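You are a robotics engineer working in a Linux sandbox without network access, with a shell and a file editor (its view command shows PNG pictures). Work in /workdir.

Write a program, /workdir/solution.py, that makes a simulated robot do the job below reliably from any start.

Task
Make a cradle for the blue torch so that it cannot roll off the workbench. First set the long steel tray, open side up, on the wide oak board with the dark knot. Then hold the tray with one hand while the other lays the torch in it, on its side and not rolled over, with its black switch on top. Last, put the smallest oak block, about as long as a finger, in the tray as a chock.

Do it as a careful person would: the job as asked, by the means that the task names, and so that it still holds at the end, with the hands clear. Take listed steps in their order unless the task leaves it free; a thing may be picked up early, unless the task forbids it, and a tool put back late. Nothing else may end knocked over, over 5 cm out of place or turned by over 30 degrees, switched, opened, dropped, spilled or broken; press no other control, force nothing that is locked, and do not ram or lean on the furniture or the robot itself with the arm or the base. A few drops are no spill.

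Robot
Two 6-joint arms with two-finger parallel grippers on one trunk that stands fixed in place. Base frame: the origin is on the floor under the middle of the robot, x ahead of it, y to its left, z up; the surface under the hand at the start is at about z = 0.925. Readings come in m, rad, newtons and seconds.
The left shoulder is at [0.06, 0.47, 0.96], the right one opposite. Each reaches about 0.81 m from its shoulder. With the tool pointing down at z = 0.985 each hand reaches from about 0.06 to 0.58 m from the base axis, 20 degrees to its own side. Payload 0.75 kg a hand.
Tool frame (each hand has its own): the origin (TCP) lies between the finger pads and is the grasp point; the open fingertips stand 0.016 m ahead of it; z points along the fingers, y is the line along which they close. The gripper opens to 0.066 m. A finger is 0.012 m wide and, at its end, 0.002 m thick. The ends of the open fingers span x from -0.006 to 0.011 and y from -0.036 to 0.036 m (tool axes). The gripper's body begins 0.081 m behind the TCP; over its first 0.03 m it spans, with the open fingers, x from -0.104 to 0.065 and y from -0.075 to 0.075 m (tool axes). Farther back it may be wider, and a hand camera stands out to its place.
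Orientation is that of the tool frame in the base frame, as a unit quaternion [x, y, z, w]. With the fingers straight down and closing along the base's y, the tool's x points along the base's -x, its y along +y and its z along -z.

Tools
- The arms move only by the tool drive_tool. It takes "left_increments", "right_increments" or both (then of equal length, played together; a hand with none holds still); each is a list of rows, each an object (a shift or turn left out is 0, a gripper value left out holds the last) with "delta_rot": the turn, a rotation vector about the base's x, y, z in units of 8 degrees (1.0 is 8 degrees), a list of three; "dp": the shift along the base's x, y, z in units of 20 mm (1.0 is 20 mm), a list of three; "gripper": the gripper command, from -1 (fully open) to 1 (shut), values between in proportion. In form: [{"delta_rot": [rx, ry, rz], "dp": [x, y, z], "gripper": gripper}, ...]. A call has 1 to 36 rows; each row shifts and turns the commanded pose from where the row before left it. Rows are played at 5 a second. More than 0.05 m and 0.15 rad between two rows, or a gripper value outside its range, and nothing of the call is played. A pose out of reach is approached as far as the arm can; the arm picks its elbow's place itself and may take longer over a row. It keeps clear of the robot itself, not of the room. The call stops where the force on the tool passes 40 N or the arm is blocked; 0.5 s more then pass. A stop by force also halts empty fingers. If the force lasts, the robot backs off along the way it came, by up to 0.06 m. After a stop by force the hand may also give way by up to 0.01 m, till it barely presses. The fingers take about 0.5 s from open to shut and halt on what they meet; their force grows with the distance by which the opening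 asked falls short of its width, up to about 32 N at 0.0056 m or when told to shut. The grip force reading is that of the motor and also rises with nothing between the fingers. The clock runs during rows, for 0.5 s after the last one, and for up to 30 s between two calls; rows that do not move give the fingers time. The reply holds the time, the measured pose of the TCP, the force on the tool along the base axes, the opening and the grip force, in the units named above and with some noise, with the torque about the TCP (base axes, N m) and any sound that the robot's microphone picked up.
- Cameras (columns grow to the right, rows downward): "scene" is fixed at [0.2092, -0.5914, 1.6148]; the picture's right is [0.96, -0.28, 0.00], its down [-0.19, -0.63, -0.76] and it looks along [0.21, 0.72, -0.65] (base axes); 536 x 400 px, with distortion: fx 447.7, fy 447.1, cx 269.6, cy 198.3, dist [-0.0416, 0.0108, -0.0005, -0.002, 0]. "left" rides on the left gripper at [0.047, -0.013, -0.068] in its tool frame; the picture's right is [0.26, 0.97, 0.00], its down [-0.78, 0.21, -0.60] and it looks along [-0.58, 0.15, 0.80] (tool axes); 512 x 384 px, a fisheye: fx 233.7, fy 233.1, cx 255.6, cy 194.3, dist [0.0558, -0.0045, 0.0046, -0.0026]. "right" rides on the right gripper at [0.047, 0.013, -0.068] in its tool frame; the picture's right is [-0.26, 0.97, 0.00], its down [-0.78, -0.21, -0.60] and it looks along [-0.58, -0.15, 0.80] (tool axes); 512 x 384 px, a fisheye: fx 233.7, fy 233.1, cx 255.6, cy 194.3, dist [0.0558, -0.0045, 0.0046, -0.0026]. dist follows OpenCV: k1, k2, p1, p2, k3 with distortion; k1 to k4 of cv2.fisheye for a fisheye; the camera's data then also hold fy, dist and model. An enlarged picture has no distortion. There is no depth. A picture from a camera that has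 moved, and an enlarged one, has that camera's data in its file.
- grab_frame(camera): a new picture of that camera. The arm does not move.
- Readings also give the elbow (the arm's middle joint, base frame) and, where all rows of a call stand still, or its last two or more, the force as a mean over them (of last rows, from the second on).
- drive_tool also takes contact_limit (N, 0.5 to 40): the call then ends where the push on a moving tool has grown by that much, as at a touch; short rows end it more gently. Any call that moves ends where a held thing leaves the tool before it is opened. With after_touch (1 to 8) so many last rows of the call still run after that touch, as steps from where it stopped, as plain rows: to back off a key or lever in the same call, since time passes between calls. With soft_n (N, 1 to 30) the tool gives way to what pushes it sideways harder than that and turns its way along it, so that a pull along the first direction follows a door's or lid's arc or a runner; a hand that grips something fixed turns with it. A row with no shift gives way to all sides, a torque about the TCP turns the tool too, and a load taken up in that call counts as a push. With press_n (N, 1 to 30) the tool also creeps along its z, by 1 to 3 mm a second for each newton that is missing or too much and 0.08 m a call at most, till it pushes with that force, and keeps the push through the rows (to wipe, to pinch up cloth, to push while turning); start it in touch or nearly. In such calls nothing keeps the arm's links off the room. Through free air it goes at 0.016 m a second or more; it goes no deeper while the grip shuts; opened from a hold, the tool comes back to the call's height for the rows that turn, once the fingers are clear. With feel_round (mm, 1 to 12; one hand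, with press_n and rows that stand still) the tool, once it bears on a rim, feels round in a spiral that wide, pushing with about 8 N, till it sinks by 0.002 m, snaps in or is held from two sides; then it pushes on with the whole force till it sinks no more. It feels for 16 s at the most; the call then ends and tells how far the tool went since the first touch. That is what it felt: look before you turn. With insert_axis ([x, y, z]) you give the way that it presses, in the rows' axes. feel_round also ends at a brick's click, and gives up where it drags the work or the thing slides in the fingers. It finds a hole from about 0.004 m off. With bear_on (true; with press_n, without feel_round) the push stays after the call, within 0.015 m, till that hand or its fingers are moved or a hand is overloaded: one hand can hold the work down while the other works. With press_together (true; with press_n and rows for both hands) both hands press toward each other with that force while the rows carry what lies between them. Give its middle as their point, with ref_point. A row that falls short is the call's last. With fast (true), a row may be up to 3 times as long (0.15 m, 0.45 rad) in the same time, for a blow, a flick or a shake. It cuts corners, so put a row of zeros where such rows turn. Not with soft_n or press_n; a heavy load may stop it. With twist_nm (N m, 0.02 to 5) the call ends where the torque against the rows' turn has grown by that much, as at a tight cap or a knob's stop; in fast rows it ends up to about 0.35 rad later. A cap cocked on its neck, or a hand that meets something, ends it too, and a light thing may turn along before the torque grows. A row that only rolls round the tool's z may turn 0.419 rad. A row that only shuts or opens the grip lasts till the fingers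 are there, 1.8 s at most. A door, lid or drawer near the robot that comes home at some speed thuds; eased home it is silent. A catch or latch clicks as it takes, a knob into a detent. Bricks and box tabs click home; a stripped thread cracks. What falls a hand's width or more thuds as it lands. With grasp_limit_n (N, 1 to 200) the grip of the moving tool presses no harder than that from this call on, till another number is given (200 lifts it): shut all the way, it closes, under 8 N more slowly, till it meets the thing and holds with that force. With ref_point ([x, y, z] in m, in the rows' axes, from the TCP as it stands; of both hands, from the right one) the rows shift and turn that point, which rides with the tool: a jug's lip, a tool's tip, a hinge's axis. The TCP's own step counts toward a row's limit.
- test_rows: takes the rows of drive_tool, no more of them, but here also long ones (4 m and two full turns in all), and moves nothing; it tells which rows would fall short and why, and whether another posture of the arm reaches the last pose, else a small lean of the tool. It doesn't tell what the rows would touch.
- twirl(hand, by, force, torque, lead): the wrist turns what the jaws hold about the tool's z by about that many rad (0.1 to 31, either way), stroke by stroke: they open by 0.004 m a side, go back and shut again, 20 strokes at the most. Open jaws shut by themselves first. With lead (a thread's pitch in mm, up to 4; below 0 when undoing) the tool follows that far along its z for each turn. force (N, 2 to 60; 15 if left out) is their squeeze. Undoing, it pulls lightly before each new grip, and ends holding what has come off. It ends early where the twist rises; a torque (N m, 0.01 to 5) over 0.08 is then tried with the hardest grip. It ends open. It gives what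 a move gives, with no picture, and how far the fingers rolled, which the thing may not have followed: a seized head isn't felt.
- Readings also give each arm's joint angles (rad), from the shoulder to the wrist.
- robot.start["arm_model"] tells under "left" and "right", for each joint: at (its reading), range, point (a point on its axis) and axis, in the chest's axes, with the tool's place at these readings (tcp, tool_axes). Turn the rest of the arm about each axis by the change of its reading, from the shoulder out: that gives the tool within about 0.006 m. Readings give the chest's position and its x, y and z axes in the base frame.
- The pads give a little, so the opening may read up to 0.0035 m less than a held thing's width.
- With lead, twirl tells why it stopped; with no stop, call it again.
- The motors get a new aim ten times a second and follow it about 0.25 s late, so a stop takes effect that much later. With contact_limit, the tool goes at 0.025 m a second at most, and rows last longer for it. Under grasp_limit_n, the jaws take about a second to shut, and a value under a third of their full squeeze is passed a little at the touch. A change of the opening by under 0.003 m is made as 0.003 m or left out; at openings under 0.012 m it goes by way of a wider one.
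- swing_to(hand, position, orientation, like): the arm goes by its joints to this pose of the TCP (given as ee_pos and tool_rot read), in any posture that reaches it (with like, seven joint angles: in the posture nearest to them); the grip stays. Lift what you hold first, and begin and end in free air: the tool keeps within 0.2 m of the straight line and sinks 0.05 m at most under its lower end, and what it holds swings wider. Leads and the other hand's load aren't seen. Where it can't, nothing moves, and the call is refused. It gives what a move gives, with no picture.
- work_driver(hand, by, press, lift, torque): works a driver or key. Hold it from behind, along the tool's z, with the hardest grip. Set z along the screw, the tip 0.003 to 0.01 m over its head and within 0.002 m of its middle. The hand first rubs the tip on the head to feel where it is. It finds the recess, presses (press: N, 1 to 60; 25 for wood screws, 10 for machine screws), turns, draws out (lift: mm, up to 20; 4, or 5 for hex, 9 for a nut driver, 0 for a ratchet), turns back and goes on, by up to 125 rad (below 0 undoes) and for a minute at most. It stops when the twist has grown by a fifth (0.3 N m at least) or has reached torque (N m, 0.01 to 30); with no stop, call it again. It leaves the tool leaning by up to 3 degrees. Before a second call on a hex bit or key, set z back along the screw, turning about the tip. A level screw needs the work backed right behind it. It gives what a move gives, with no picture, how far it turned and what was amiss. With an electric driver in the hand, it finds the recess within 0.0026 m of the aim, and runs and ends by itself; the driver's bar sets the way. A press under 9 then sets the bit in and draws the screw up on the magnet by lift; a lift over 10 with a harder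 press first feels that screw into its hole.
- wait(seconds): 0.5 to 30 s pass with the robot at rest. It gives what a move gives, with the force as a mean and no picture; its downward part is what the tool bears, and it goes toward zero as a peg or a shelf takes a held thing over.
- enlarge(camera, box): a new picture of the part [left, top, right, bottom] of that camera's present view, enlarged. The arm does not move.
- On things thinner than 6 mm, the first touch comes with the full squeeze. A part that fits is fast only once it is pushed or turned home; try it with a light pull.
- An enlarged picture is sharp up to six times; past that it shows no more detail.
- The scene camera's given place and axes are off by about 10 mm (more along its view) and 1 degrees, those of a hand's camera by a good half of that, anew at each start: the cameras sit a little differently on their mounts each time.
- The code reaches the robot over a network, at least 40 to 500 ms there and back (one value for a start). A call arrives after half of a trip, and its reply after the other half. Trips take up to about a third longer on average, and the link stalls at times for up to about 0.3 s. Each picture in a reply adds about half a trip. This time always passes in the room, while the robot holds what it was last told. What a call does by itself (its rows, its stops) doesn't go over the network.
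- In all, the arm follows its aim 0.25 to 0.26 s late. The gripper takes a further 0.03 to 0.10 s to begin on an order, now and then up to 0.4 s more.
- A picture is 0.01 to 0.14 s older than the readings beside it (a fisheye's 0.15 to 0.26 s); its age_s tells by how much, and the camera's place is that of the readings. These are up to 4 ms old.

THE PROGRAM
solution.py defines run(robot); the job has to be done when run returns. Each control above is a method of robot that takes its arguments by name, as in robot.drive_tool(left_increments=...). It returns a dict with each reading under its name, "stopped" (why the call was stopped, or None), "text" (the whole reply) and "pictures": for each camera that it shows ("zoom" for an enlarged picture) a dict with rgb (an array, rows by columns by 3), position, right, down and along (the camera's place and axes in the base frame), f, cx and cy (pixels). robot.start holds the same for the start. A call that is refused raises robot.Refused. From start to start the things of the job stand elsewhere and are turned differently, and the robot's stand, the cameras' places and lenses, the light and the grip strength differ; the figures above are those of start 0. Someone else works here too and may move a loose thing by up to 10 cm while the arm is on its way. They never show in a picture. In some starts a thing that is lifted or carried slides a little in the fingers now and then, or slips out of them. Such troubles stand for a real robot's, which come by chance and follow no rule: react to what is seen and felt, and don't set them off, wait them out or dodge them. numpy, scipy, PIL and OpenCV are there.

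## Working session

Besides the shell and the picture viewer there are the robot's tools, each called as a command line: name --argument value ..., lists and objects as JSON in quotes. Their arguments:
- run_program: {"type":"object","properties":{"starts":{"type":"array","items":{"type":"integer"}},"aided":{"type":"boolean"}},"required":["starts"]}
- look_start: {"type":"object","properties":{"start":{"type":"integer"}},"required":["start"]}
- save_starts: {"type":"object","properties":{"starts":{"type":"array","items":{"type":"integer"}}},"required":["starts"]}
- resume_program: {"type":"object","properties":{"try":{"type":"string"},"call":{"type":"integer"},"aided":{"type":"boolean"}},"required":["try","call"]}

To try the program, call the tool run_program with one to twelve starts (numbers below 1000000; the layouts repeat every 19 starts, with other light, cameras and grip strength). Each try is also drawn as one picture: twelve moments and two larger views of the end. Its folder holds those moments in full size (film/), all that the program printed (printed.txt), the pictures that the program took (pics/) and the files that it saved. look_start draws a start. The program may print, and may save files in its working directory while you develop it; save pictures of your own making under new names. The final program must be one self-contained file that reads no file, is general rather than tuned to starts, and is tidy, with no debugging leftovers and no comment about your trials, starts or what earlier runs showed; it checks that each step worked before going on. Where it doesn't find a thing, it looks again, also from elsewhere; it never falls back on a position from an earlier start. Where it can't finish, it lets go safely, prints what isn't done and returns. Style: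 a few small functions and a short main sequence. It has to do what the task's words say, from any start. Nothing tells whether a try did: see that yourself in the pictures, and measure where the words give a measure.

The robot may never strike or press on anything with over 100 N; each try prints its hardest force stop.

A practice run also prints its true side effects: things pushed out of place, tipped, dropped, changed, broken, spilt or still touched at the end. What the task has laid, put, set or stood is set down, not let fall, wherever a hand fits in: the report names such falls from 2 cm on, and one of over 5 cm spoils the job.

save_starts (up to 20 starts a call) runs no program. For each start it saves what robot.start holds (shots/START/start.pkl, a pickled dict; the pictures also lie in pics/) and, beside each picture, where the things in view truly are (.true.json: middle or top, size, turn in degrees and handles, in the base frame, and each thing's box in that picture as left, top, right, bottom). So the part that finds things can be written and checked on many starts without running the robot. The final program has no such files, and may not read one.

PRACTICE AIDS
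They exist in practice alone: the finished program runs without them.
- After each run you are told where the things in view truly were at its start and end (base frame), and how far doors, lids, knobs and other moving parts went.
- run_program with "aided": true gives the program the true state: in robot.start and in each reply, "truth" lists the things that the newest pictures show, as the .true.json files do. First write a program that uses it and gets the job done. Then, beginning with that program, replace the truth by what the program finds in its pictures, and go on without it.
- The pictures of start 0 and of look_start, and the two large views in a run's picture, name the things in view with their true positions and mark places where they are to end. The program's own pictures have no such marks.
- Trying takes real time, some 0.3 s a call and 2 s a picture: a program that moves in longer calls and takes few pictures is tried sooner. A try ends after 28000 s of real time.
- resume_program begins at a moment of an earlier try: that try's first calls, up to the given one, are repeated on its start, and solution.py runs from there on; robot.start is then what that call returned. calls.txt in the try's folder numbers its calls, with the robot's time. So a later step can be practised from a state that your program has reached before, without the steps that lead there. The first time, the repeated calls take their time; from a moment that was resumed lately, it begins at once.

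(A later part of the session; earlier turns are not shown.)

```bash
cd /workdir; wc -l src/*.py; cat src/10_geometry.py src/20_vision.py
```

```text
  184 src/10_geometry.py
  176 src/20_vision.py
  168 src/30_arm.py
  214 src/40_hand.py
  140 src/50_plan.py
  155 src/60_job.py
 1037 total
"""Cradle a torch: tray onto the board, torch into the held tray, block beside it.

Things are found by fitting their outlines in the pictures. Each hand steers by its
own camera, because the arm's readings are several millimetres and degrees off.
"""
import contextlib
import itertools

import cv2
import numpy as np
from scipy.spatial import ConvexHull
from scipy.spatial.transform import Rotation

DEG = np.pi / 180
UP = np.array([0.0, 0.0, 1.0])
BENCH_Z = 0.925


class Trouble(Exception):
    """A step did not work."""


# ---------------------------------------------------------------- geometry

def turn(x=0.0, y=0.0, z=0.0):
    """The rotation matrix of a rotation vector."""
    return cv2.Rodrigues(np.array([x, y, z], float))[0]


def turn_vector(matrix):
    return Rotation.from_matrix(matrix).as_rotvec()


def frame(position=(0, 0, 0), rotation=np.eye(3)):
    pose = np.eye(4)
    pose[:3, :3], pose[:3, 3] = rotation, position
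    return pose


def flat(x, y, z, yaw):
    return frame((x, y, z), turn(z=yaw))


def inverse(pose):
    return frame(-pose[:3, :3].T @ pose[:3, 3], pose[:3, :3].T)


def apply(pose, points):
    return np.asarray(points, float) @ pose[:3, :3].T + pose[:3, 3]


def raised(pose, height):
    return frame(height * UP) @ pose


def about(point, rotation):
    """The motion that turns things about a point."""
    return frame(point - rotation @ point, rotation)


def apart(a, b):
    """How far two poses are apart, a degree counting as 1.5 mm."""
    gap = inverse(a) @ b
    return max(np.linalg.norm(gap[:3, 3]), 0.086 * np.linalg.norm(turn_vector(gap[:3, :3])))


def yaw_of(pose):
    return np.arctan2(pose[1, 0], pose[0, 0])


def levelled(pose, height):
    return flat(*pose[:2, 3], height, yaw_of(pose))


def wrap(angle, period=2 * np.pi):
    return (angle + period / 2) % period - period / 2


def unit(vectors):
    return vectors / (np.linalg.norm(vectors, axis=-1, keepdims=True) + 1e-12)


def corners(xs, ys, zs):
    return np.array(list(itertools.product(xs, ys, zs)), float)


class Solid:
    """A convex body, given by points on it."""

    def __init__(self, *points):
        self.points = np.vstack(points)
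        hull = ConvexHull(self.points)
        self.planes = hull.equations
        self.faces = np.c_[np.repeat(np.arange(len(hull.simplices)), 3), hull.neighbors.ravel()]
        self.edges = hull.simplices[:, [[1, 2], [0, 2], [0, 1]]].reshape(-1, 2)

    def outline(self, eye, step):
        """Points on the outline seen from the eye, with their tangents and outward normals."""
        front = (self.planes[:, :3] @ eye + self.planes[:, 3] > 0)[self.faces]
        start, end = self.points[self.edges[front[:, 0] & ~front[:, 1]].T]
        lengths = np.linalg.norm(end - start, axis=1)
        ends = np.cumsum(lengths)
        along = np.arange(step / 2, lengths.sum(), step)
        edge = np.searchsorted(ends, along)
        tangents = unit(end - start)[edge]
        points = end[edge] - tangents * (ends[edge] - along)[:, None]
        normals = unit(np.cross(tangents, points - eye))
        normals *= np.sign(np.sum(normals * (points - self.points.mean(0)), 1))[:, None]
        return np.stack([points, tangents, normals])

    def hides(self, eye, points, margin, reach=1.0):
        """Whether the rays from the eye to the points pass through the body."""
        slope = (points - eye) @ self.planes[:, :3].T + 1e-12
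        crossing = (margin - self.planes[:, :3] @ eye - self.planes[:, 3]) / slope
        enters = np.where(slope < 0, crossing, 0).max(-1)
        leaves = np.where(slope > 0, crossing, reach).min(-1)
        return np.maximum(enters, 0) < np.minimum(leaves, reach)

    def distance(self, points):
        """How far the points lie outside the body, at least."""
        return (points @ self.planes[:, :3].T + self.planes[:, 3]).max(-1)


def rounded_ring(length, width, radius, z):
    angles = (np.linspace(0, 1, 6) + np.arange(4)[:, None]) * np.pi / 2
    centres = np.array([[1, 1], [-1, 1], [-1, -1], [1, -1]]) * [length / 2 - radius, width / 2 - radius]
    ring = centres[:, None] + radius * np.stack([np.cos(angles), np.sin(angles)], -1)
    return np.c_[ring.reshape(-1, 2), np.full(angles.size, z)]


def lathe(*profile):
    """Points on a body of revolution about x, from (x, radius) pairs."""
    angles = np.arange(24) * np.pi / 12
    return np.array([[x, r * np.cos(a), r * np.sin(a)] for x, r in profile for a in angles])


def slab(length, width, bottom, top):
    return Solid(corners((-length / 2, length / 2), (-width / 2, width / 2), (bottom, top)))


# ---------------------------------------------------------------- the things

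class Thing:
    """A thing's shape, lying along x with its foot at the origin, and how it shows."""

    def __init__(self, name, cue, level, solids, faces=(), period=np.pi, mirrored=False):
        self.name, self.cue, self.level, self.period = name, cue, level, period
        self.solids, self.faces, self.mirrored = solids, faces, mirrored
        self.radius = max(np.linalg.norm(s.points[:, :2], axis=1).max() for s in solids)

    def outline(self, pose, eye, whole=True):
        """Outline points, tangents and normals; unless whole, only those of its bright faces."""
        eye = apply(inverse(pose), eye)
        parts = [face.outline(eye, self.radius / 30) for face in self.faces]
        for solid in self.solids if whole or not parts else ():
            part = solid.outline(eye, self.radius / 30)
            for other in self.solids:
                if other is not solid:
                    part = part[:, ~other.hides(eye, part[0], -0.0003, reach=9)]
            parts.append(part)
        outline = np.concatenate(parts, 1) @ pose[:3, :3].T
        points, tangents, normals = outline[:, outline[2, :, 2] > -0.3] if self.mirrored else outline
        return points + pose[:3, 3], tangents, normals


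TORCH_AXIS = frame((0, 0, 0.0193), turn(y=-2.9 * DEG))
SWITCH_AT = -16 * DEG    # the middle of the switch, about the axis, when the torch lies switch up
TORCH = Thing("torch", "blue", 0.02, [
    Solid(apply(TORCH_AXIS, lathe((-0.0825, 0.013), (-0.0805, 0.015), (0.024, 0.015)))),
    Solid(apply(TORCH_AXIS, lathe((0.021, 0.015), (0.042, 0.022), (0.0825, 0.022))))], period=2 * np.pi)
TRAY = Thing("tray", "steel", 0.023, [
    Solid(rounded_ring(0.225, 0.125, 0.036, 0.0232), rounded_ring(0.207, 0.107, 0.027, 0.002))])
BOARD = Thing("board", "pale", 0.038, [slab(0.2, 0.14, 0, 0.038)], [slab(0.2, 0.14, 0.0378, 0.038)])
BLOCK = Thing("block", "pale", 0.02, [slab(0.06, 0.03, 0, 0.02)], [slab(0.06, 0.03, 0.0198, 0.02)])
# The steel mirrors what lies in it, which blurs the lower edges.
ON_STEEL = {TORCH: Thing("torch", "blue", 0.02, TORCH.solids, period=2 * np.pi, mirrored=True),
            BLOCK: Thing("block", "warm", 0.02, BLOCK.solids, mirrored=True)}
BOARD_Z = BENCH_Z + 0.038
FLOOR = 0.004    # the tray's floor above its foot


def rolled(angle):
    """The turn of the torch about its own axis."""
    return TORCH_AXIS @ frame(rotation=turn(x=angle)) @ inverse(TORCH_AXIS)

# ---------------------------------------------------------------- seeing

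def sample(image, pixels):
    pixels = pixels.astype(np.float32)
    return cv2.remap(image, pixels[..., 0], pixels[..., 1], cv2.INTER_LINEAR, borderMode=cv2.BORDER_REPLICATE)


class View:
    """A picture, the correction of its camera's pose, and the (pose, solid) pairs in the way."""

    def __init__(self, picture, correction=np.eye(4), covers=()):
        self.picture, self.covers = picture, list(covers)
        axes = np.transpose([picture["right"], picture["down"], picture["along"]])
        self.pose = correction @ frame(picture["position"], axes)
        red, green, blue = cv2.split(cv2.GaussianBlur(picture["rgb"].astype(np.float32), (0, 0), 0.7))
        cool = (blue - red) / (blue + red + 20)
        bench = corners(np.arange(0.3, 0.8, 0.015), np.arange(-0.4, 0.5, 0.015), [BENCH_Z])
        bench = bench[self.shows(bench)]
        cool -= np.percentile(sample(cool, self.project(bench)[None]) if len(bench) else cool, 30)
        # Each cue is higher on its thing than around it; a step of 1 is a faint edge.
        self.cues = {"blue": np.clip(cool, 0.1, 0.35) / 0.04, "steel": np.clip(cool, -0.01, 0.22) / 0.022,
                     "pale": np.log(blue + 15) / 0.1, "dark": -np.clip(green, 60, 110) / 12}
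        self.cues["warm"] = -self.cues["steel"]
        self.wood = ((cool < 0.055) | (red > 215)).astype(np.float32)

    @property
    def eye(self):
        return self.pose[:3, 3]

    def project(self, points):
        lens = self.picture
        x, y, z = np.moveaxis(apply(inverse(self.pose), points), -1, 0)
        if lens.get("model") == "fisheye":
            radius = np.hypot(x, y) + 1e-12
            angle = np.minimum(np.arctan2(radius, z), 1.5)
            scale = angle * np.polyval([*lens["dist"][::-1], 1], angle ** 2) / radius
            x, y = x * scale, y * scale
        else:
            x, y = x / np.maximum(z, 1e-3), y / np.maximum(z, 1e-3)
            k1, k2, p1, p2, k3 = lens.get("dist", np.zeros(5))
            r2 = np.minimum(x * x + y * y, 1.5)
            scale = np.polyval([k3, k2, k1, 1], r2)
            x, y = (x * scale + 2 * p1 * x * y + p2 * (r2 + 2 * x * x),
                    y * scale + 2 * p2 * x * y + p1 * (r2 + 2 * y * y))
        return np.stack([lens["cx"] + lens["f"] * x, lens["cy"] + lens.get("fy", lens["f"]) * y], -1)

    def shows(self, points):
        """Whether the points lie in the picture, with nothing known in front of them."""
        lens, pixels = self.picture, self.project(points)
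        shown = np.all((pixels > 3) & (pixels < np.array(lens["rgb"].shape[1::-1]) - 4), -1)
        if lens.get("model") == "fisheye":
            shown &= np.linalg.norm(pixels - [lens["cx"], lens["cy"]], axis=-1) < 1.11 * lens["f"]
        for pose, solid in self.covers:
            local = inverse(pose)
            shown &= ~solid.hides(apply(local, self.eye), apply(local, points), 0.0015)
        return shown

    def edges(self, cue, points, tangents, normals, reach):
        """For each outline point the best edge within reach pixels: place, normal, strength."""
        pixels = self.project(points)
        along = unit(self.project(points + 1e-4 * tangents) - pixels)
        across = along[:, ::-1] * [1, -1]
        across *= np.sign(np.sum(across * (self.project(points + 1e-4 * normals) - pixels), 1))[:, None]
        span = 4 if reach > 4 else 3
        steps = np.arange(-2 * reach - span, 2 * reach + span + 1) / 2
        lines = pixels[:, None] + steps[:, None] * across[:, None]
        profiles = np.mean([sample(self.cues[cue], lines + k * along[:, None]) for k in (-1.5, 0, 1.5)], 0)
        drops, steps = profiles[:, :-2 * span] - profiles[:, 2 * span:], steps[span:-span]
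        best = np.clip(np.argmax(drops * np.exp(-0.3 * (steps / reach) ** 2), 1), 1, len(steps) - 2)
        before, peak, after = (drops[np.arange(len(best)), best + k] for k in (-1, 0, 1))
        shift = np.clip((before - after) / np.minimum(2 * (before - 2 * peak + after), -1e-9), -1, 1)
        return pixels + across * (steps[best] + shift / 2)[:, None], across, peak


def search(view, thing, guess, spread, yaw_spread, count=3):
    """The flat poses around a guess at which the picture best matches the thing's outline."""
    cell = max(thing.radius / 45, 0.002, max(spread) / 200)
    blur, rim = 1.6, int(1.4 * thing.radius / cell) + 4
    height = guess[2, 3] + thing.level
    xs, ys = (np.arange(-int(s / cell) - rim, int(s / cell) + rim + 1) * cell for s in spread)
    grid = np.stack(np.meshgrid(guess[0, 3] + xs, guess[1, 3] + ys, height), -1)[:, :, 0]
    pixels = view.project(grid)
    slope = -np.array(np.gradient(cv2.GaussianBlur(sample(view.cues[thing.cue], pixels), (0, 0), blur))[::-1])
    slope *= view.shows(grid) / np.sqrt(np.sum(slope ** 2, 0) + (0.6 / blur) ** 2)
    if thing.cue == "pale":
        slope *= cv2.erode(sample(view.wood, pixels), np.ones((3, 3)))
    step = 2.5 * cell / thing.radius
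    yaws = yaw_of(guess) + step * np.arange(-int(yaw_spread / step), int(yaw_spread / step) + 1)
    scores = []
    for yaw in yaws:
        points, _, normals = thing.outline(flat(*guess[:3, 3], yaw), view.eye, whole=False)
        shadow = view.eye + (points - view.eye) * (height - view.eye[2]) / (points[:, 2:] - view.eye[2])
        columns, rows = np.clip(np.rint((shadow - guess[:3, 3])[:, :2] / cell).astype(int), -rim, rim).T + rim
        score = 0
        for component, weights in zip(slope, unit(normals[:, :2]).T):
            stencil = np.zeros((2 * rim + 1, 2 * rim + 1), np.float32)
            np.add.at(stencil, (rows, columns), weights / len(points))
            score = score + cv2.matchTemplate(component.astype(np.float32), stencil, cv2.TM_CCORR)
        scores.append(score)
    scores, found, near = np.array(scores), [], int(0.012 / cell)
    for _ in range(count):
        k, row, column = np.unravel_index(np.argmax(scores), scores.shape)
        found.append((scores[k, row, column], flat(*grid[row + rim, column + rim, :2], guess[2, 3], yaws[k])))
        alike = np.abs(wrap(yaws - yaws[k], thing.period)) < 0.5
        scores[alike, max(row - near, 0):row + near + 1, max(column - near, 0):column + near + 1] = -1
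    return found


class Fit:
    """A thing's outline fitted to a picture, starting from a guess.

    The guess may slide and turn flat (giving pose), and then rise and tilt about the pivot
    (by skew). slack holds the likely sizes of the slide, turn, rise and tilt.
    """

    def __init__(self, view, thing, guess, pivot, slack, reaches=(14, 8, 5, 3, 3)):
        def unpack(x):
            return (frame((x[0], x[1], 0)) @ about(guess[:3, 3], turn(z=x[2])),
                    raised(about(pivot, turn(x[4], x[5])), x[3]))

        def misses(x):
            slide, skew = unpack(x * scale)
            return np.sum((view.project(apply(skew @ slide, points)) - pixels) * across, 1)

        scale, x = np.array(slack)[[0, 0, 1, 2, 3, 3]], np.zeros(6)
        self.pose, self.skew, self.matched, self.support, self.strain = guess, np.eye(4), 0.0, 0.0, 0.0
        for reach in reaches:
            slide, skew = unpack(x * scale)
            outline = np.array(thing.outline(skew @ slide @ guess, view.eye))
            shown = view.shows(outline[0]) if outline.size else np.zeros(0, bool)
            if shown.sum() < 12:
                return
            pixels, across, strength = view.edges(thing.cue, *outline[:, shown], reach)
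            pixels, across = pixels[strength > 1], across[strength > 1]
            points = apply(inverse(skew @ slide), outline[0, shown][strength > 1])
            for _ in range(4):
                miss = misses(x)
                slopes = np.transpose([(misses(x + 1e-3 * e) - miss) / 1e-3 for e in np.eye(6)])
                weighted = slopes.T * 0.25 / (1 + (miss / max(reach / 3, 1)) ** 2) ** 2
                x = x - np.linalg.solve(weighted @ slopes + np.eye(6), weighted @ miss + x)
        slide, self.skew = unpack(x * scale)
        self.pose = slide @ guess
        good = np.sum(np.abs(misses(x)) < 1.5)
        self.matched, self.support = good / len(shown), good / shown.sum()
        self.strain = np.linalg.norm(x[3:])

    @property
    def sure(self):
        return self.matched > 0.25 and self.support > 0.66 and self.strain < 4


def best_fit(view, thing, guess, pivot, slack, spread, yaw_spread):
    """The best sure fit of a thing at or around a guess, with its merit; (0, None) if there is none."""
    found = search(view, thing, guess, (spread, spread), yaw_spread)
    fits = [(score, Fit(view, thing, pose, pivot, slack)) for score, pose in [(found[0][0], guess), *found]]
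    rated = [(score + fit.matched - 0.03 * fit.strain - 0.1 * np.linalg.norm((fit.pose - guess)[:2, 3]) / spread, fit)
             for score, fit in fits if fit.sure]
    return max(rated, key=lambda pair: pair[0], default=(0, None))


def switch_roll(view, pose):
    """By how much the torch is rolled about its axis, as its switch shows; None if that is out of sight."""
    axis = pose @ TORCH_AXIS
    _, y, z = apply(inverse(axis), view.eye)
    angles, xs = np.arctan2(-y, z) + np.arange(-50, 51, 2) * DEG, np.arange(-0.01, 0.028, 0.002)
    points = apply(axis, 0.0168 * np.c_[0 * angles, -np.sin(angles), np.cos(angles)] + corners(xs, [0], [0])[:, None])
    shown, pixels = view.shows(points), view.project(points)
    if not shown.any():
        return None
    blue = sample(view.picture["rgb"][..., 2].astype(np.float32), pixels)
    black = shown & (sample(view.cues["blue"], pixels) < 7.5) & (blue < 0.75 * np.percentile(blue[shown], 75))
    rolls = np.arctan2(-y, z) + np.arange(-70, 71) * DEG
    votes = (np.abs(xs[:, None] - xs) < 0.007) @ (2.0 * black - shown) @ (np.abs(angles[:, None] - rolls) < 19.5 * DEG)
    votes = votes.max(0)
    return wrap(rolls[votes == votes.max()].mean() - SWITCH_AT) if votes.max() > 18 else None
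```

```bash
cd /workdir; cat src/30_arm.py src/40_hand.py
```

```text
# ---------------------------------------------------------------- moving

UPPER_ARM, FOREARM, HAND = 0.30585, 0.3, 0.2
WIDE = 0.066
BODY_BOXES = [((-0.025, 0.025), (-0.075, 0.075), (-0.12, -0.07)),      # finger rail
              ((-0.104, 0.065), (-0.025, 0.025), (-0.125, -0.081)),    # camera brackets
              ((-0.04, 0.04), (-0.04, 0.04), (-0.24, -0.1))]           # wrist
BODY = [Solid(corners(*box)) for box in BODY_BOXES]
BODY_POINTS = np.vstack([corners(*(np.linspace(a, b, int((b - a) / 0.03) + 2) for a, b in box)) for box in BODY_BOXES])
# Cross-sections of a finger: x from, x to, y from, y to (from the jaw's plane), z.
FINGER_END = (-0.0027, 0.0072, 0.0001, 0.0014, 0.016), (-0.0154, 0.0144, 0.0036, 0.0174, -0.02)
FINGER_STEM = *FINGER_END, (-0.032, 0.012, 0.006, 0.03, -0.065)
FINGER_ROOT = ((-0.01, 0.014, 0.003, 0.022, -0.018), (-0.01, 0.028, 0.003, 0.023, -0.032),
               (-0.01, 0.032, 0.003, 0.023, -0.046), (-0.01, 0.022, 0.003, 0.023, -0.07))


def fingers(opening, sections):
    points = np.vstack([corners(s[:2], s[2:4], s[4:]) for s in sections]) + [0, opening / 2, 0]
    return [Solid(points), Solid(points * [1, -1, 1])]


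def finger_points(opening):
    """Points all over the outer parts of both fingers."""
    tip, stem = (corners(np.linspace(*s[:2], 3), s[2:4], s[4:]) + [0, opening / 2, 0] for s in FINGER_END)
    points = np.vstack(np.linspace(tip, stem, 7))
    return np.vstack([points, points * [1, -1, 1]])


def hand_at(position, heading=0.0, pitch=0.0, roll=0.0):
    """A tool pose with the fingers pointing down, forward by pitch and to the left by roll."""
    return frame(position, turn(z=heading) @ turn(x=roll) @ turn(y=np.pi - pitch))


def wrist_of(pose):
    return pose[:3, 3] - HAND * pose[:3, 2]


def clearance(points, obstacles):
    """How far some points stay from the (pose, solid) obstacles."""
    return min(solid.distance(apply(inverse(place), points)).min() for place, solid in obstacles)


class Arm:
    """Moves a tool to true poses, as far as the errors of its readings have been learnt."""

    def __init__(self, robot, side):
        self.robot, self.side, self.reply = robot, side, robot.start
        chest = frame(robot.start["chest position"], np.transpose(robot.start["chest axes"]))
        self.shoulder = apply(chest, robot.start["arm_model"][side]["point"][1])
        self.wrist_offsets, self.rise, self.aim = np.zeros(3), 0.0, self.reading

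    @property
    def reading(self):
        return frame(self.reply[self.side + "_ee_pos"],
                     Rotation.from_quat(self.reply[self.side + "_tool_rot"]).as_matrix())

    @property
    def opening(self):
        return self.reply[self.side + "_opening"]

    @property
    def pose(self):
        return self.corrected(self.reading)

    def corrected(self, reading, sign=1):
        """The true pose at a reading or, with sign -1, the reading at a true pose."""
        error = turn(*sign * self.wrist_axes(reading) @ self.wrist_offsets)
        return raised(about(wrist_of(reading), error) @ reading, sign * self.rise)

    def learn(self, error):
        """Take in that the tool's true pose is error @ pose, in height and orientation."""
        true = error @ self.pose
        self.wrist_offsets += np.linalg.solve(self.wrist_axes(self.reading), turn_vector(error[:3, :3]))
        self.rise += true[2, 3] - self.pose[2, 3]

    def bearing(self, place):
        return np.arctan2(*(place[:3, 3] - self.shoulder)[1::-1])

    def forearm(self, reading):
        """The forearm's axes (z along it), and the wrist's distance and bearing from the shoulder."""
        x, y, z = wrist = wrist_of(reading) - self.shoulder
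        stretch, bearing = np.linalg.norm(wrist), np.arctan2(y, x)
        bend = np.arccos(min((FOREARM ** 2 + stretch ** 2 - UPPER_ARM ** 2) / (2 * FOREARM * stretch), 1))
        return turn(z=bearing) @ turn(y=np.arctan2(np.hypot(x, y), z) + bend), stretch, bearing

    def wrist_axes(self, reading):
        along, tool = self.forearm(reading)[0][:, 2], reading[:3, 2]
        return np.transpose([along, unit(np.cross(along, tool)), tool])

    def posture(self, reading):
        """The wrist's distance and bearing from the shoulder, and its three joint angles."""
        axes, stretch, bearing = self.forearm(reading)
        m = axes.T @ reading[:3, :3]
        return stretch, bearing, np.arctan2(m[1, 2], m[0, 2]), np.arccos(m[2, 2]), np.arctan2(m[2, 1], -m[2, 0])

    def effort(self, pose):
        """How awkward a pose is for the arm: 0 when easy, 1 near its limits."""
        stretch, _, twist, flex, spin = self.posture(self.corrected(pose, -1))
        return max(0, (stretch - 0.53) / 0.06, (0.26 - stretch) / 0.06, (abs(twist) - 1.0) / 0.6,
                   (flex - 1.85) / 0.25, (0.7 - flex) / 0.35, (abs(spin) - 2.3) / 0.6)

    def within_reach(self, pose):
        """The pose, drawn back toward the shoulder as far as the arm needs."""
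        back = unit((self.shoulder - wrist_of(pose)) * [1, 1, 0])
        poses = (frame(back * way) @ pose for way in np.arange(0, 0.3, 0.003))
        return next((p for p in poses if self.effort(p) < 1), pose)

    def play(self, rows, **options):
        """Play rows and let the arm settle; tells whether they ran to their end."""
        rows = rows + [{}]
        for k in range(0, len(rows), 36):
            self.reply = self.robot.drive_tool(**{self.side + "_increments": rows[k:k + 36]}, **options)
            if self.reply["stopped"] or "out of reach" in self.reply["text"]:
                self.aim = self.reading
                return False
        return True

    def drive(self, aim, step):
        """Move the commanded pose, the wrist going straight and the hand turning the way it can."""
        start, self.aim = self.aim, aim
        change = np.subtract(self.posture(aim), self.posture(start))
        yaw = change[1] - change[4]
        rest = turn_vector(turn(z=-yaw) @ aim[:3, :3] @ start[:3, :3].T)
        angle = abs(yaw + rest[2]) + np.linalg.norm(rest[:2])
        count = int(max(np.linalg.norm(aim[:3, 3] - start[:3, 3]) / step, angle / min(6 * step, 0.12))) + 1
        poses = []
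        for t in np.linspace(0, 1, count + 1):
            rotation = turn(z=t * yaw) @ turn(*t * rest) @ start[:3, :3]
            between = (1 - t) * start + t * aim
            poses.append(frame(between[:3, 3] + HAND * (rotation[:, 2] - between[:3, 2]) * [1, 1, 0], rotation))
        return self.play([{"dp": ((b - a)[:3, 3] / 0.02).tolist(),
                           "delta_rot": (turn_vector(b[:3, :3] @ a[:3, :3].T) / (8 * DEG)).tolist()}
                          for a, b in zip(poses, poses[1:])])

    def nudge(self, pose, step=0.008):
        """Shift the command by what still lies between the tool and a pose."""
        now = self.pose
        return self.drive(frame(self.aim[:3, 3] + (pose - now)[:3, 3], pose[:3, :3] @ now[:3, :3].T @ self.aim[:3, :3]),
                          step)

    def move(self, pose, tolerance=0.015, step=0.02):
        """Go to a pose, as near as it is in reach, and correct what the soft joints leave over."""
        pose = self.within_reach(pose)
        if apart(self.pose, pose) > 0.08 or pose[2, 3] > self.pose[2, 3] + 0.015:
            self.drive(raised(self.corrected(pose, -1), 0.008), step)
        for _ in range(3):
            if apart(self.pose, pose) > tolerance:
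                self.nudge(pose, step / 2)
        if apart(self.pose, pose) > 0.025:
            raise Trouble(f"the {self.side} hand was held up")

    def sink(self, pose, leeway=0.005):
        """Come down to a pose from a little above; friction holds the joints back, so that takes several pushes."""
        self.move(raised(pose, 0.018), 0.005)
        self.nudge(raised(pose, 0.007), 0.005)
        for _ in range(5):
            left_over, push = self.pose[2, 3] - pose[2, 3], self.reading[2, 3] - self.aim[2, 3]
            if left_over < 0.001 or push > 0.015:
                break
            if not self.nudge(pose if left_over > 0.003 else raised(self.pose, -0.003), 0.004):
                break
        if self.pose[2, 3] > pose[2, 3] + leeway:
            raise Trouble(f"the {self.side} hand met something on its way down")

    def set_jaws(self, opening, force=200):
        self.play([{"gripper": float(np.clip(1 - 2 * opening / WIDE, -1, 1))}, {}], grasp_limit_n=force)


# ---------------------------------------------------------------- eye and hand together

# How far a fit may slide, turn, rise and tilt from its guess.
UNKNOWN_ARM = 0.02, 0.1, 0.012, 0.06
KNOWN_ARM = 0.006, 0.05, 0.004, 0.004
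IN_THE_AIR = 0.006, 0.05, 0.006, 0.1
IN_THE_SCENE = 0.01, 0.1, 0.015, 0.012
# Between which openings the fingers are when they hold each thing.
THICKNESS = {TRAY: (0.001, 0.008), TORCH: (0.024, 0.036), BLOCK: (0.024, 0.042)}


def scene_places(picture, thing, count):
    """The likeliest poses of a thing on the bench, by the scene camera."""
    view = View(picture)
    found = search(view, thing, flat(0.52, 0, BENCH_Z, 0), (0.3, 0.52), thing.period / 2, count)
    return [Fit(view, thing, pose, view.eye, IN_THE_SCENE, (3, 2, 2)).pose for _, pose in found]


def lies_over(pose, place, half_length, half_width):
    x, y, _ = apply(inverse(place), pose[:3, 3])
    return abs(x) < half_length and abs(y) < half_width


class Hand(Arm):
    """An arm with its camera, and its own idea of where the things are."""

    def __init__(self, robot, side, places):
        super().__init__(robot, side)
        self.places, self.mount, self.other = dict(places), np.eye(4), None
        self.landmark = places[BOARD]                 # the board as first seen, to compare notes with the other hand
        self.load = self.held = self.origin = None    # the thing it carries, its pose in the hand, where it lay

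    def shared(self, pose):
        """A pose as the other hand has it, in this hand's terms."""
        return frame((self.landmark - self.other.landmark)[:3, 3]) @ pose

    def solids(self, pose):
        jaws = fingers(self.opening, FINGER_STEM) + fingers(self.opening, FINGER_ROOT)
        return [(pose, solid) for solid in jaws + BODY]

    def things(self, *but):
        return [(pose, solid) for thing, pose in self.places.items() if thing not in but for solid in thing.solids]

    def picture(self):
        return self.robot.grab_frame(camera=self.side)["pictures"][self.side]

    def view(self, thing, picture=None):
        """A view in which to find a thing; the open tray hides only the board."""
        covers = self.things(thing) if thing is BOARD else self.things(thing, TRAY, BOARD)
        covers += self.solids(self.pose)[:4] + self.other.solids(self.shared(self.other.pose))
        return View(picture or self.picture(), self.pose @ self.mount @ inverse(self.reading), covers)

    def calibrate_camera(self):
        """Find how the camera truly sits, from the open fingers against two backgrounds."""
        picture = self.picture()
        view = View({**picture, "rgb": np.maximum(picture["rgb"], self.robot.start["pictures"][self.side]["rgb"])})
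        ends = Thing("fingers", "dark", 0, fingers(WIDE, FINGER_END))
        fit = Fit(view, ends, self.reading, view.eye, (0.007, 0.006, 0.007, 0.006), (30, 20, 10, 5, 3))
        if fit.matched > 0.4:
            self.mount = inverse(fit.skew @ fit.pose) @ self.reading

    def get_bearings(self):
        """Learn the errors of the camera and of the arm's readings, by looking at the board."""
        in_scene = self.places[BOARD]
        self.move(self.vantage(raised(in_scene, BOARD.level), 25))
        self.calibrate_camera()
        for _ in range(2):
            self.spot(BOARD, 25, UNKNOWN_ARM)
            seen = inverse(self.pose) @ self.places[BOARD]
            twist = wrap(yaw_of(in_scene) - yaw_of(self.places[BOARD]), np.pi)
            if abs(twist) < 15 * DEG:
                self.learn(about(self.pose[:3, 3], turn(z=twist)))
                self.places[BOARD] = levelled(self.pose @ seen, BENCH_Z)
        self.landmark = self.places[BOARD]

    def vantage(self, place, lean, swing=0.0):
        """An easy pose from which the camera sees all round a place."""
        heading = self.bearing(place) + swing
        poses = [hand_at(place[:3, 3], heading, pitch * DEG) @ frame((0.05, 0, -0.19)) for pitch in range(lean, 45, 5)]
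        return next((pose for pose in poses if self.effort(pose) < 0.7), poses[-1])

    def level_under(self, thing, pose):
        """The height of what would bear a thing at a pose."""
        if thing in (TORCH, BLOCK) and lies_over(pose, self.places[TRAY], 0.1, 0.052):
            return self.places[TRAY][2, 3] + FLOOR
        return BOARD_Z if thing is not BOARD and lies_over(pose, self.places[BOARD], 0.1, 0.07) else BENCH_Z

    def find(self, thing, picture, guess, spread, yaw_spread, slack=KNOWN_ARM):
        """Find a thing at rest around a guess, note its place, and learn from it how the hand stands."""
        view, rated = self.view(thing, picture), []
        around = corners(*[np.linspace(-spread, spread, 9)] * 2, [0])
        for level in {self.level_under(thing, frame(step) @ guess) for step in around}:
            looks = thing if level in (BENCH_Z, BOARD_Z) else ON_STEEL[thing]
            merit, fit = best_fit(view, looks, levelled(guess, level), self.pose[:3, 3], slack, spread, yaw_spread)
            if fit and self.level_under(thing, fit.pose) == level:
                rated.append((merit, fit))
        if not rated:
            return False
        fit = max(rated, key=lambda pair: pair[0])[1]
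        seen = inverse(self.pose) @ fit.skew @ fit.pose
        self.learn(inverse(fit.skew))
        self.places[thing] = levelled(self.pose @ seen, fit.pose[2, 3])
        return True

    def track(self, thing, picture=None):
        """Look again at a thing that should be where it was; tells how far off it lies."""
        before = self.places[thing]
        if not self.find(thing, picture, before, 0.025, 0.15):
            raise Trouble(f"the {thing.name} is not where it was")
        return apart(before, self.places[thing])

    def still_sees(self, thing, picture):
        """Whether a thing still lies where it did, though little of it may show."""
        fit = Fit(self.view(thing, picture), thing, self.places[thing], self.pose[:3, 3], KNOWN_ARM)
        return fit.support > 0.55 and apart(fit.pose, self.places[thing]) < 0.012

    def outlooks(self, thing):
        """Where to look for a thing and from which side: its last place, the scene camera's hints, all over."""
        for swing in (0, 0.7, -0.7):
            yield self.places[thing], swing
        self.park()
        for pose in scene_places(self.robot.grab_frame(camera="scene")["pictures"]["scene"], thing, 3):
            yield pose, 0
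        for x, y in itertools.product((0.4, 0.58), (0.0, 0.18, 0.36)):
            yield flat(x, np.copysign(y, self.shoulder[1]), BENCH_Z, 0), 0

    def spot(self, thing, lean=10, slack=KNOWN_ARM):
        """Look for a thing from above until it is found; returns the picture that shows it."""
        for guess, swing in self.outlooks(thing):
            self.move(self.vantage(raised(guess, thing.level), lean, swing))
            picture = self.picture()
            if self.find(thing, picture, guess, 0.15, thing.period / 2, slack):
                return picture
        raise Trouble(f"the {thing.name} is nowhere to be seen")

    def in_the_air(self, thing, picture, guess):
        """The pose of a thing that hangs in the air near a guess, or None."""
        looks = ON_STEEL[BLOCK] if thing is BLOCK else thing
        fit = best_fit(self.view(thing, picture), looks, guess, guess[:3, 3], IN_THE_AIR, 0.025, 0.2)[1]
        return fit and fit.skew @ fit.pose

    def follow_load(self, picture):
        """Allow for a slide of the load in the fingers."""
        guess = self.pose @ self.held
        seen = self.in_the_air(self.load, picture, guess)
        if seen is not None and np.linalg.norm((seen - guess)[:3, 3]) > 0.005:
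            self.held = inverse(self.pose) @ frame(seen[:3, 3], guess[:3, :3])

    def reach_for(self, thing, grip, opening):
        """Bring the open fingers to a grip on a thing, steering by the camera on the way down."""
        self.move(raised(self.places[thing] @ grip, 0.11))
        self.set_jaws(opening)
        self.track(thing)
        for _ in range(4):
            self.move(raised(self.places[thing] @ grip, 0.06), 0.008)
            if self.track(thing) < 0.004:
                return self.sink(self.places[thing] @ grip)
        raise Trouble(f"the {thing.name} keeps moving")

    def clasp(self, thing, force=200):
        """Shut the fingers, and check that what they hold is as thick as expected."""
        self.set_jaws(0, force)
        least, most = THICKNESS[thing]
        if not least < self.opening < most:
            raise Trouble(f"the {self.side} hand missed the {thing.name}")

    def take(self, thing, grip, opening):
        self.reach_for(thing, grip, opening)
        self.clasp(thing)
        self.load, self.origin = thing, self.places[thing]
        self.held = inverse(self.pose) @ self.origin

    def carry(self, *poses, tolerance=0.015):
        """Take the held thing through poses, checking that it stays in the fingers."""
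        thing = self.load
        for pose in poses:
            self.move(pose @ inverse(self.held), tolerance, 0.015)
            self.places[thing] = self.pose @ self.held
            if self.opening < THICKNESS[thing][0]:
                self.load, self.places[thing] = None, levelled(self.places[thing], BENCH_Z)
                raise Trouble(f"the {thing.name} slipped out of the fingers")

    def set_down(self, pose, gap):
        """Lower the held thing to a pose until it rests, and let go of it."""
        self.sink(raised(pose, -0.002) @ inverse(self.held), 0.01)
        self.places[self.load] = levelled(self.pose @ self.held, pose[2, 3])
        self.let_go(gap)

    def let_go(self, gap):
        """Open the fingers by a gap and draw them up."""
        self.set_jaws(self.opening + gap)
        self.load = None
        self.move(raised(self.pose, max(BENCH_Z + 0.13 - self.pose[2, 3], 0)), step=0.01)

    def put_back(self):
        """Return the load to where it was taken from, and withdraw."""
        if self.load:
            with contextlib.suppress(Trouble):
                now = self.pose @ self.held
                height = max(now[2, 3], self.origin[2, 3] + 0.05)
                self.carry(raised(now, height - now[2, 3]), raised(self.origin, height - self.origin[2, 3]))
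                self.sink(self.origin @ inverse(self.held))
        with contextlib.suppress(Trouble):
            self.let_go(0.016)
            self.park()

    def park(self):
        """Rise clear of the things and draw back toward the shoulder."""
        self.move(raised(self.pose, max(BENCH_Z + 0.17 - self.pose[2, 3], 0)))
        inward = -np.sign(self.shoulder[1])
        self.move(hand_at(self.shoulder + [0.25, 0.15 * inward, 0.17], 0.5 * inward))
        self.set_jaws(WIDE)
```

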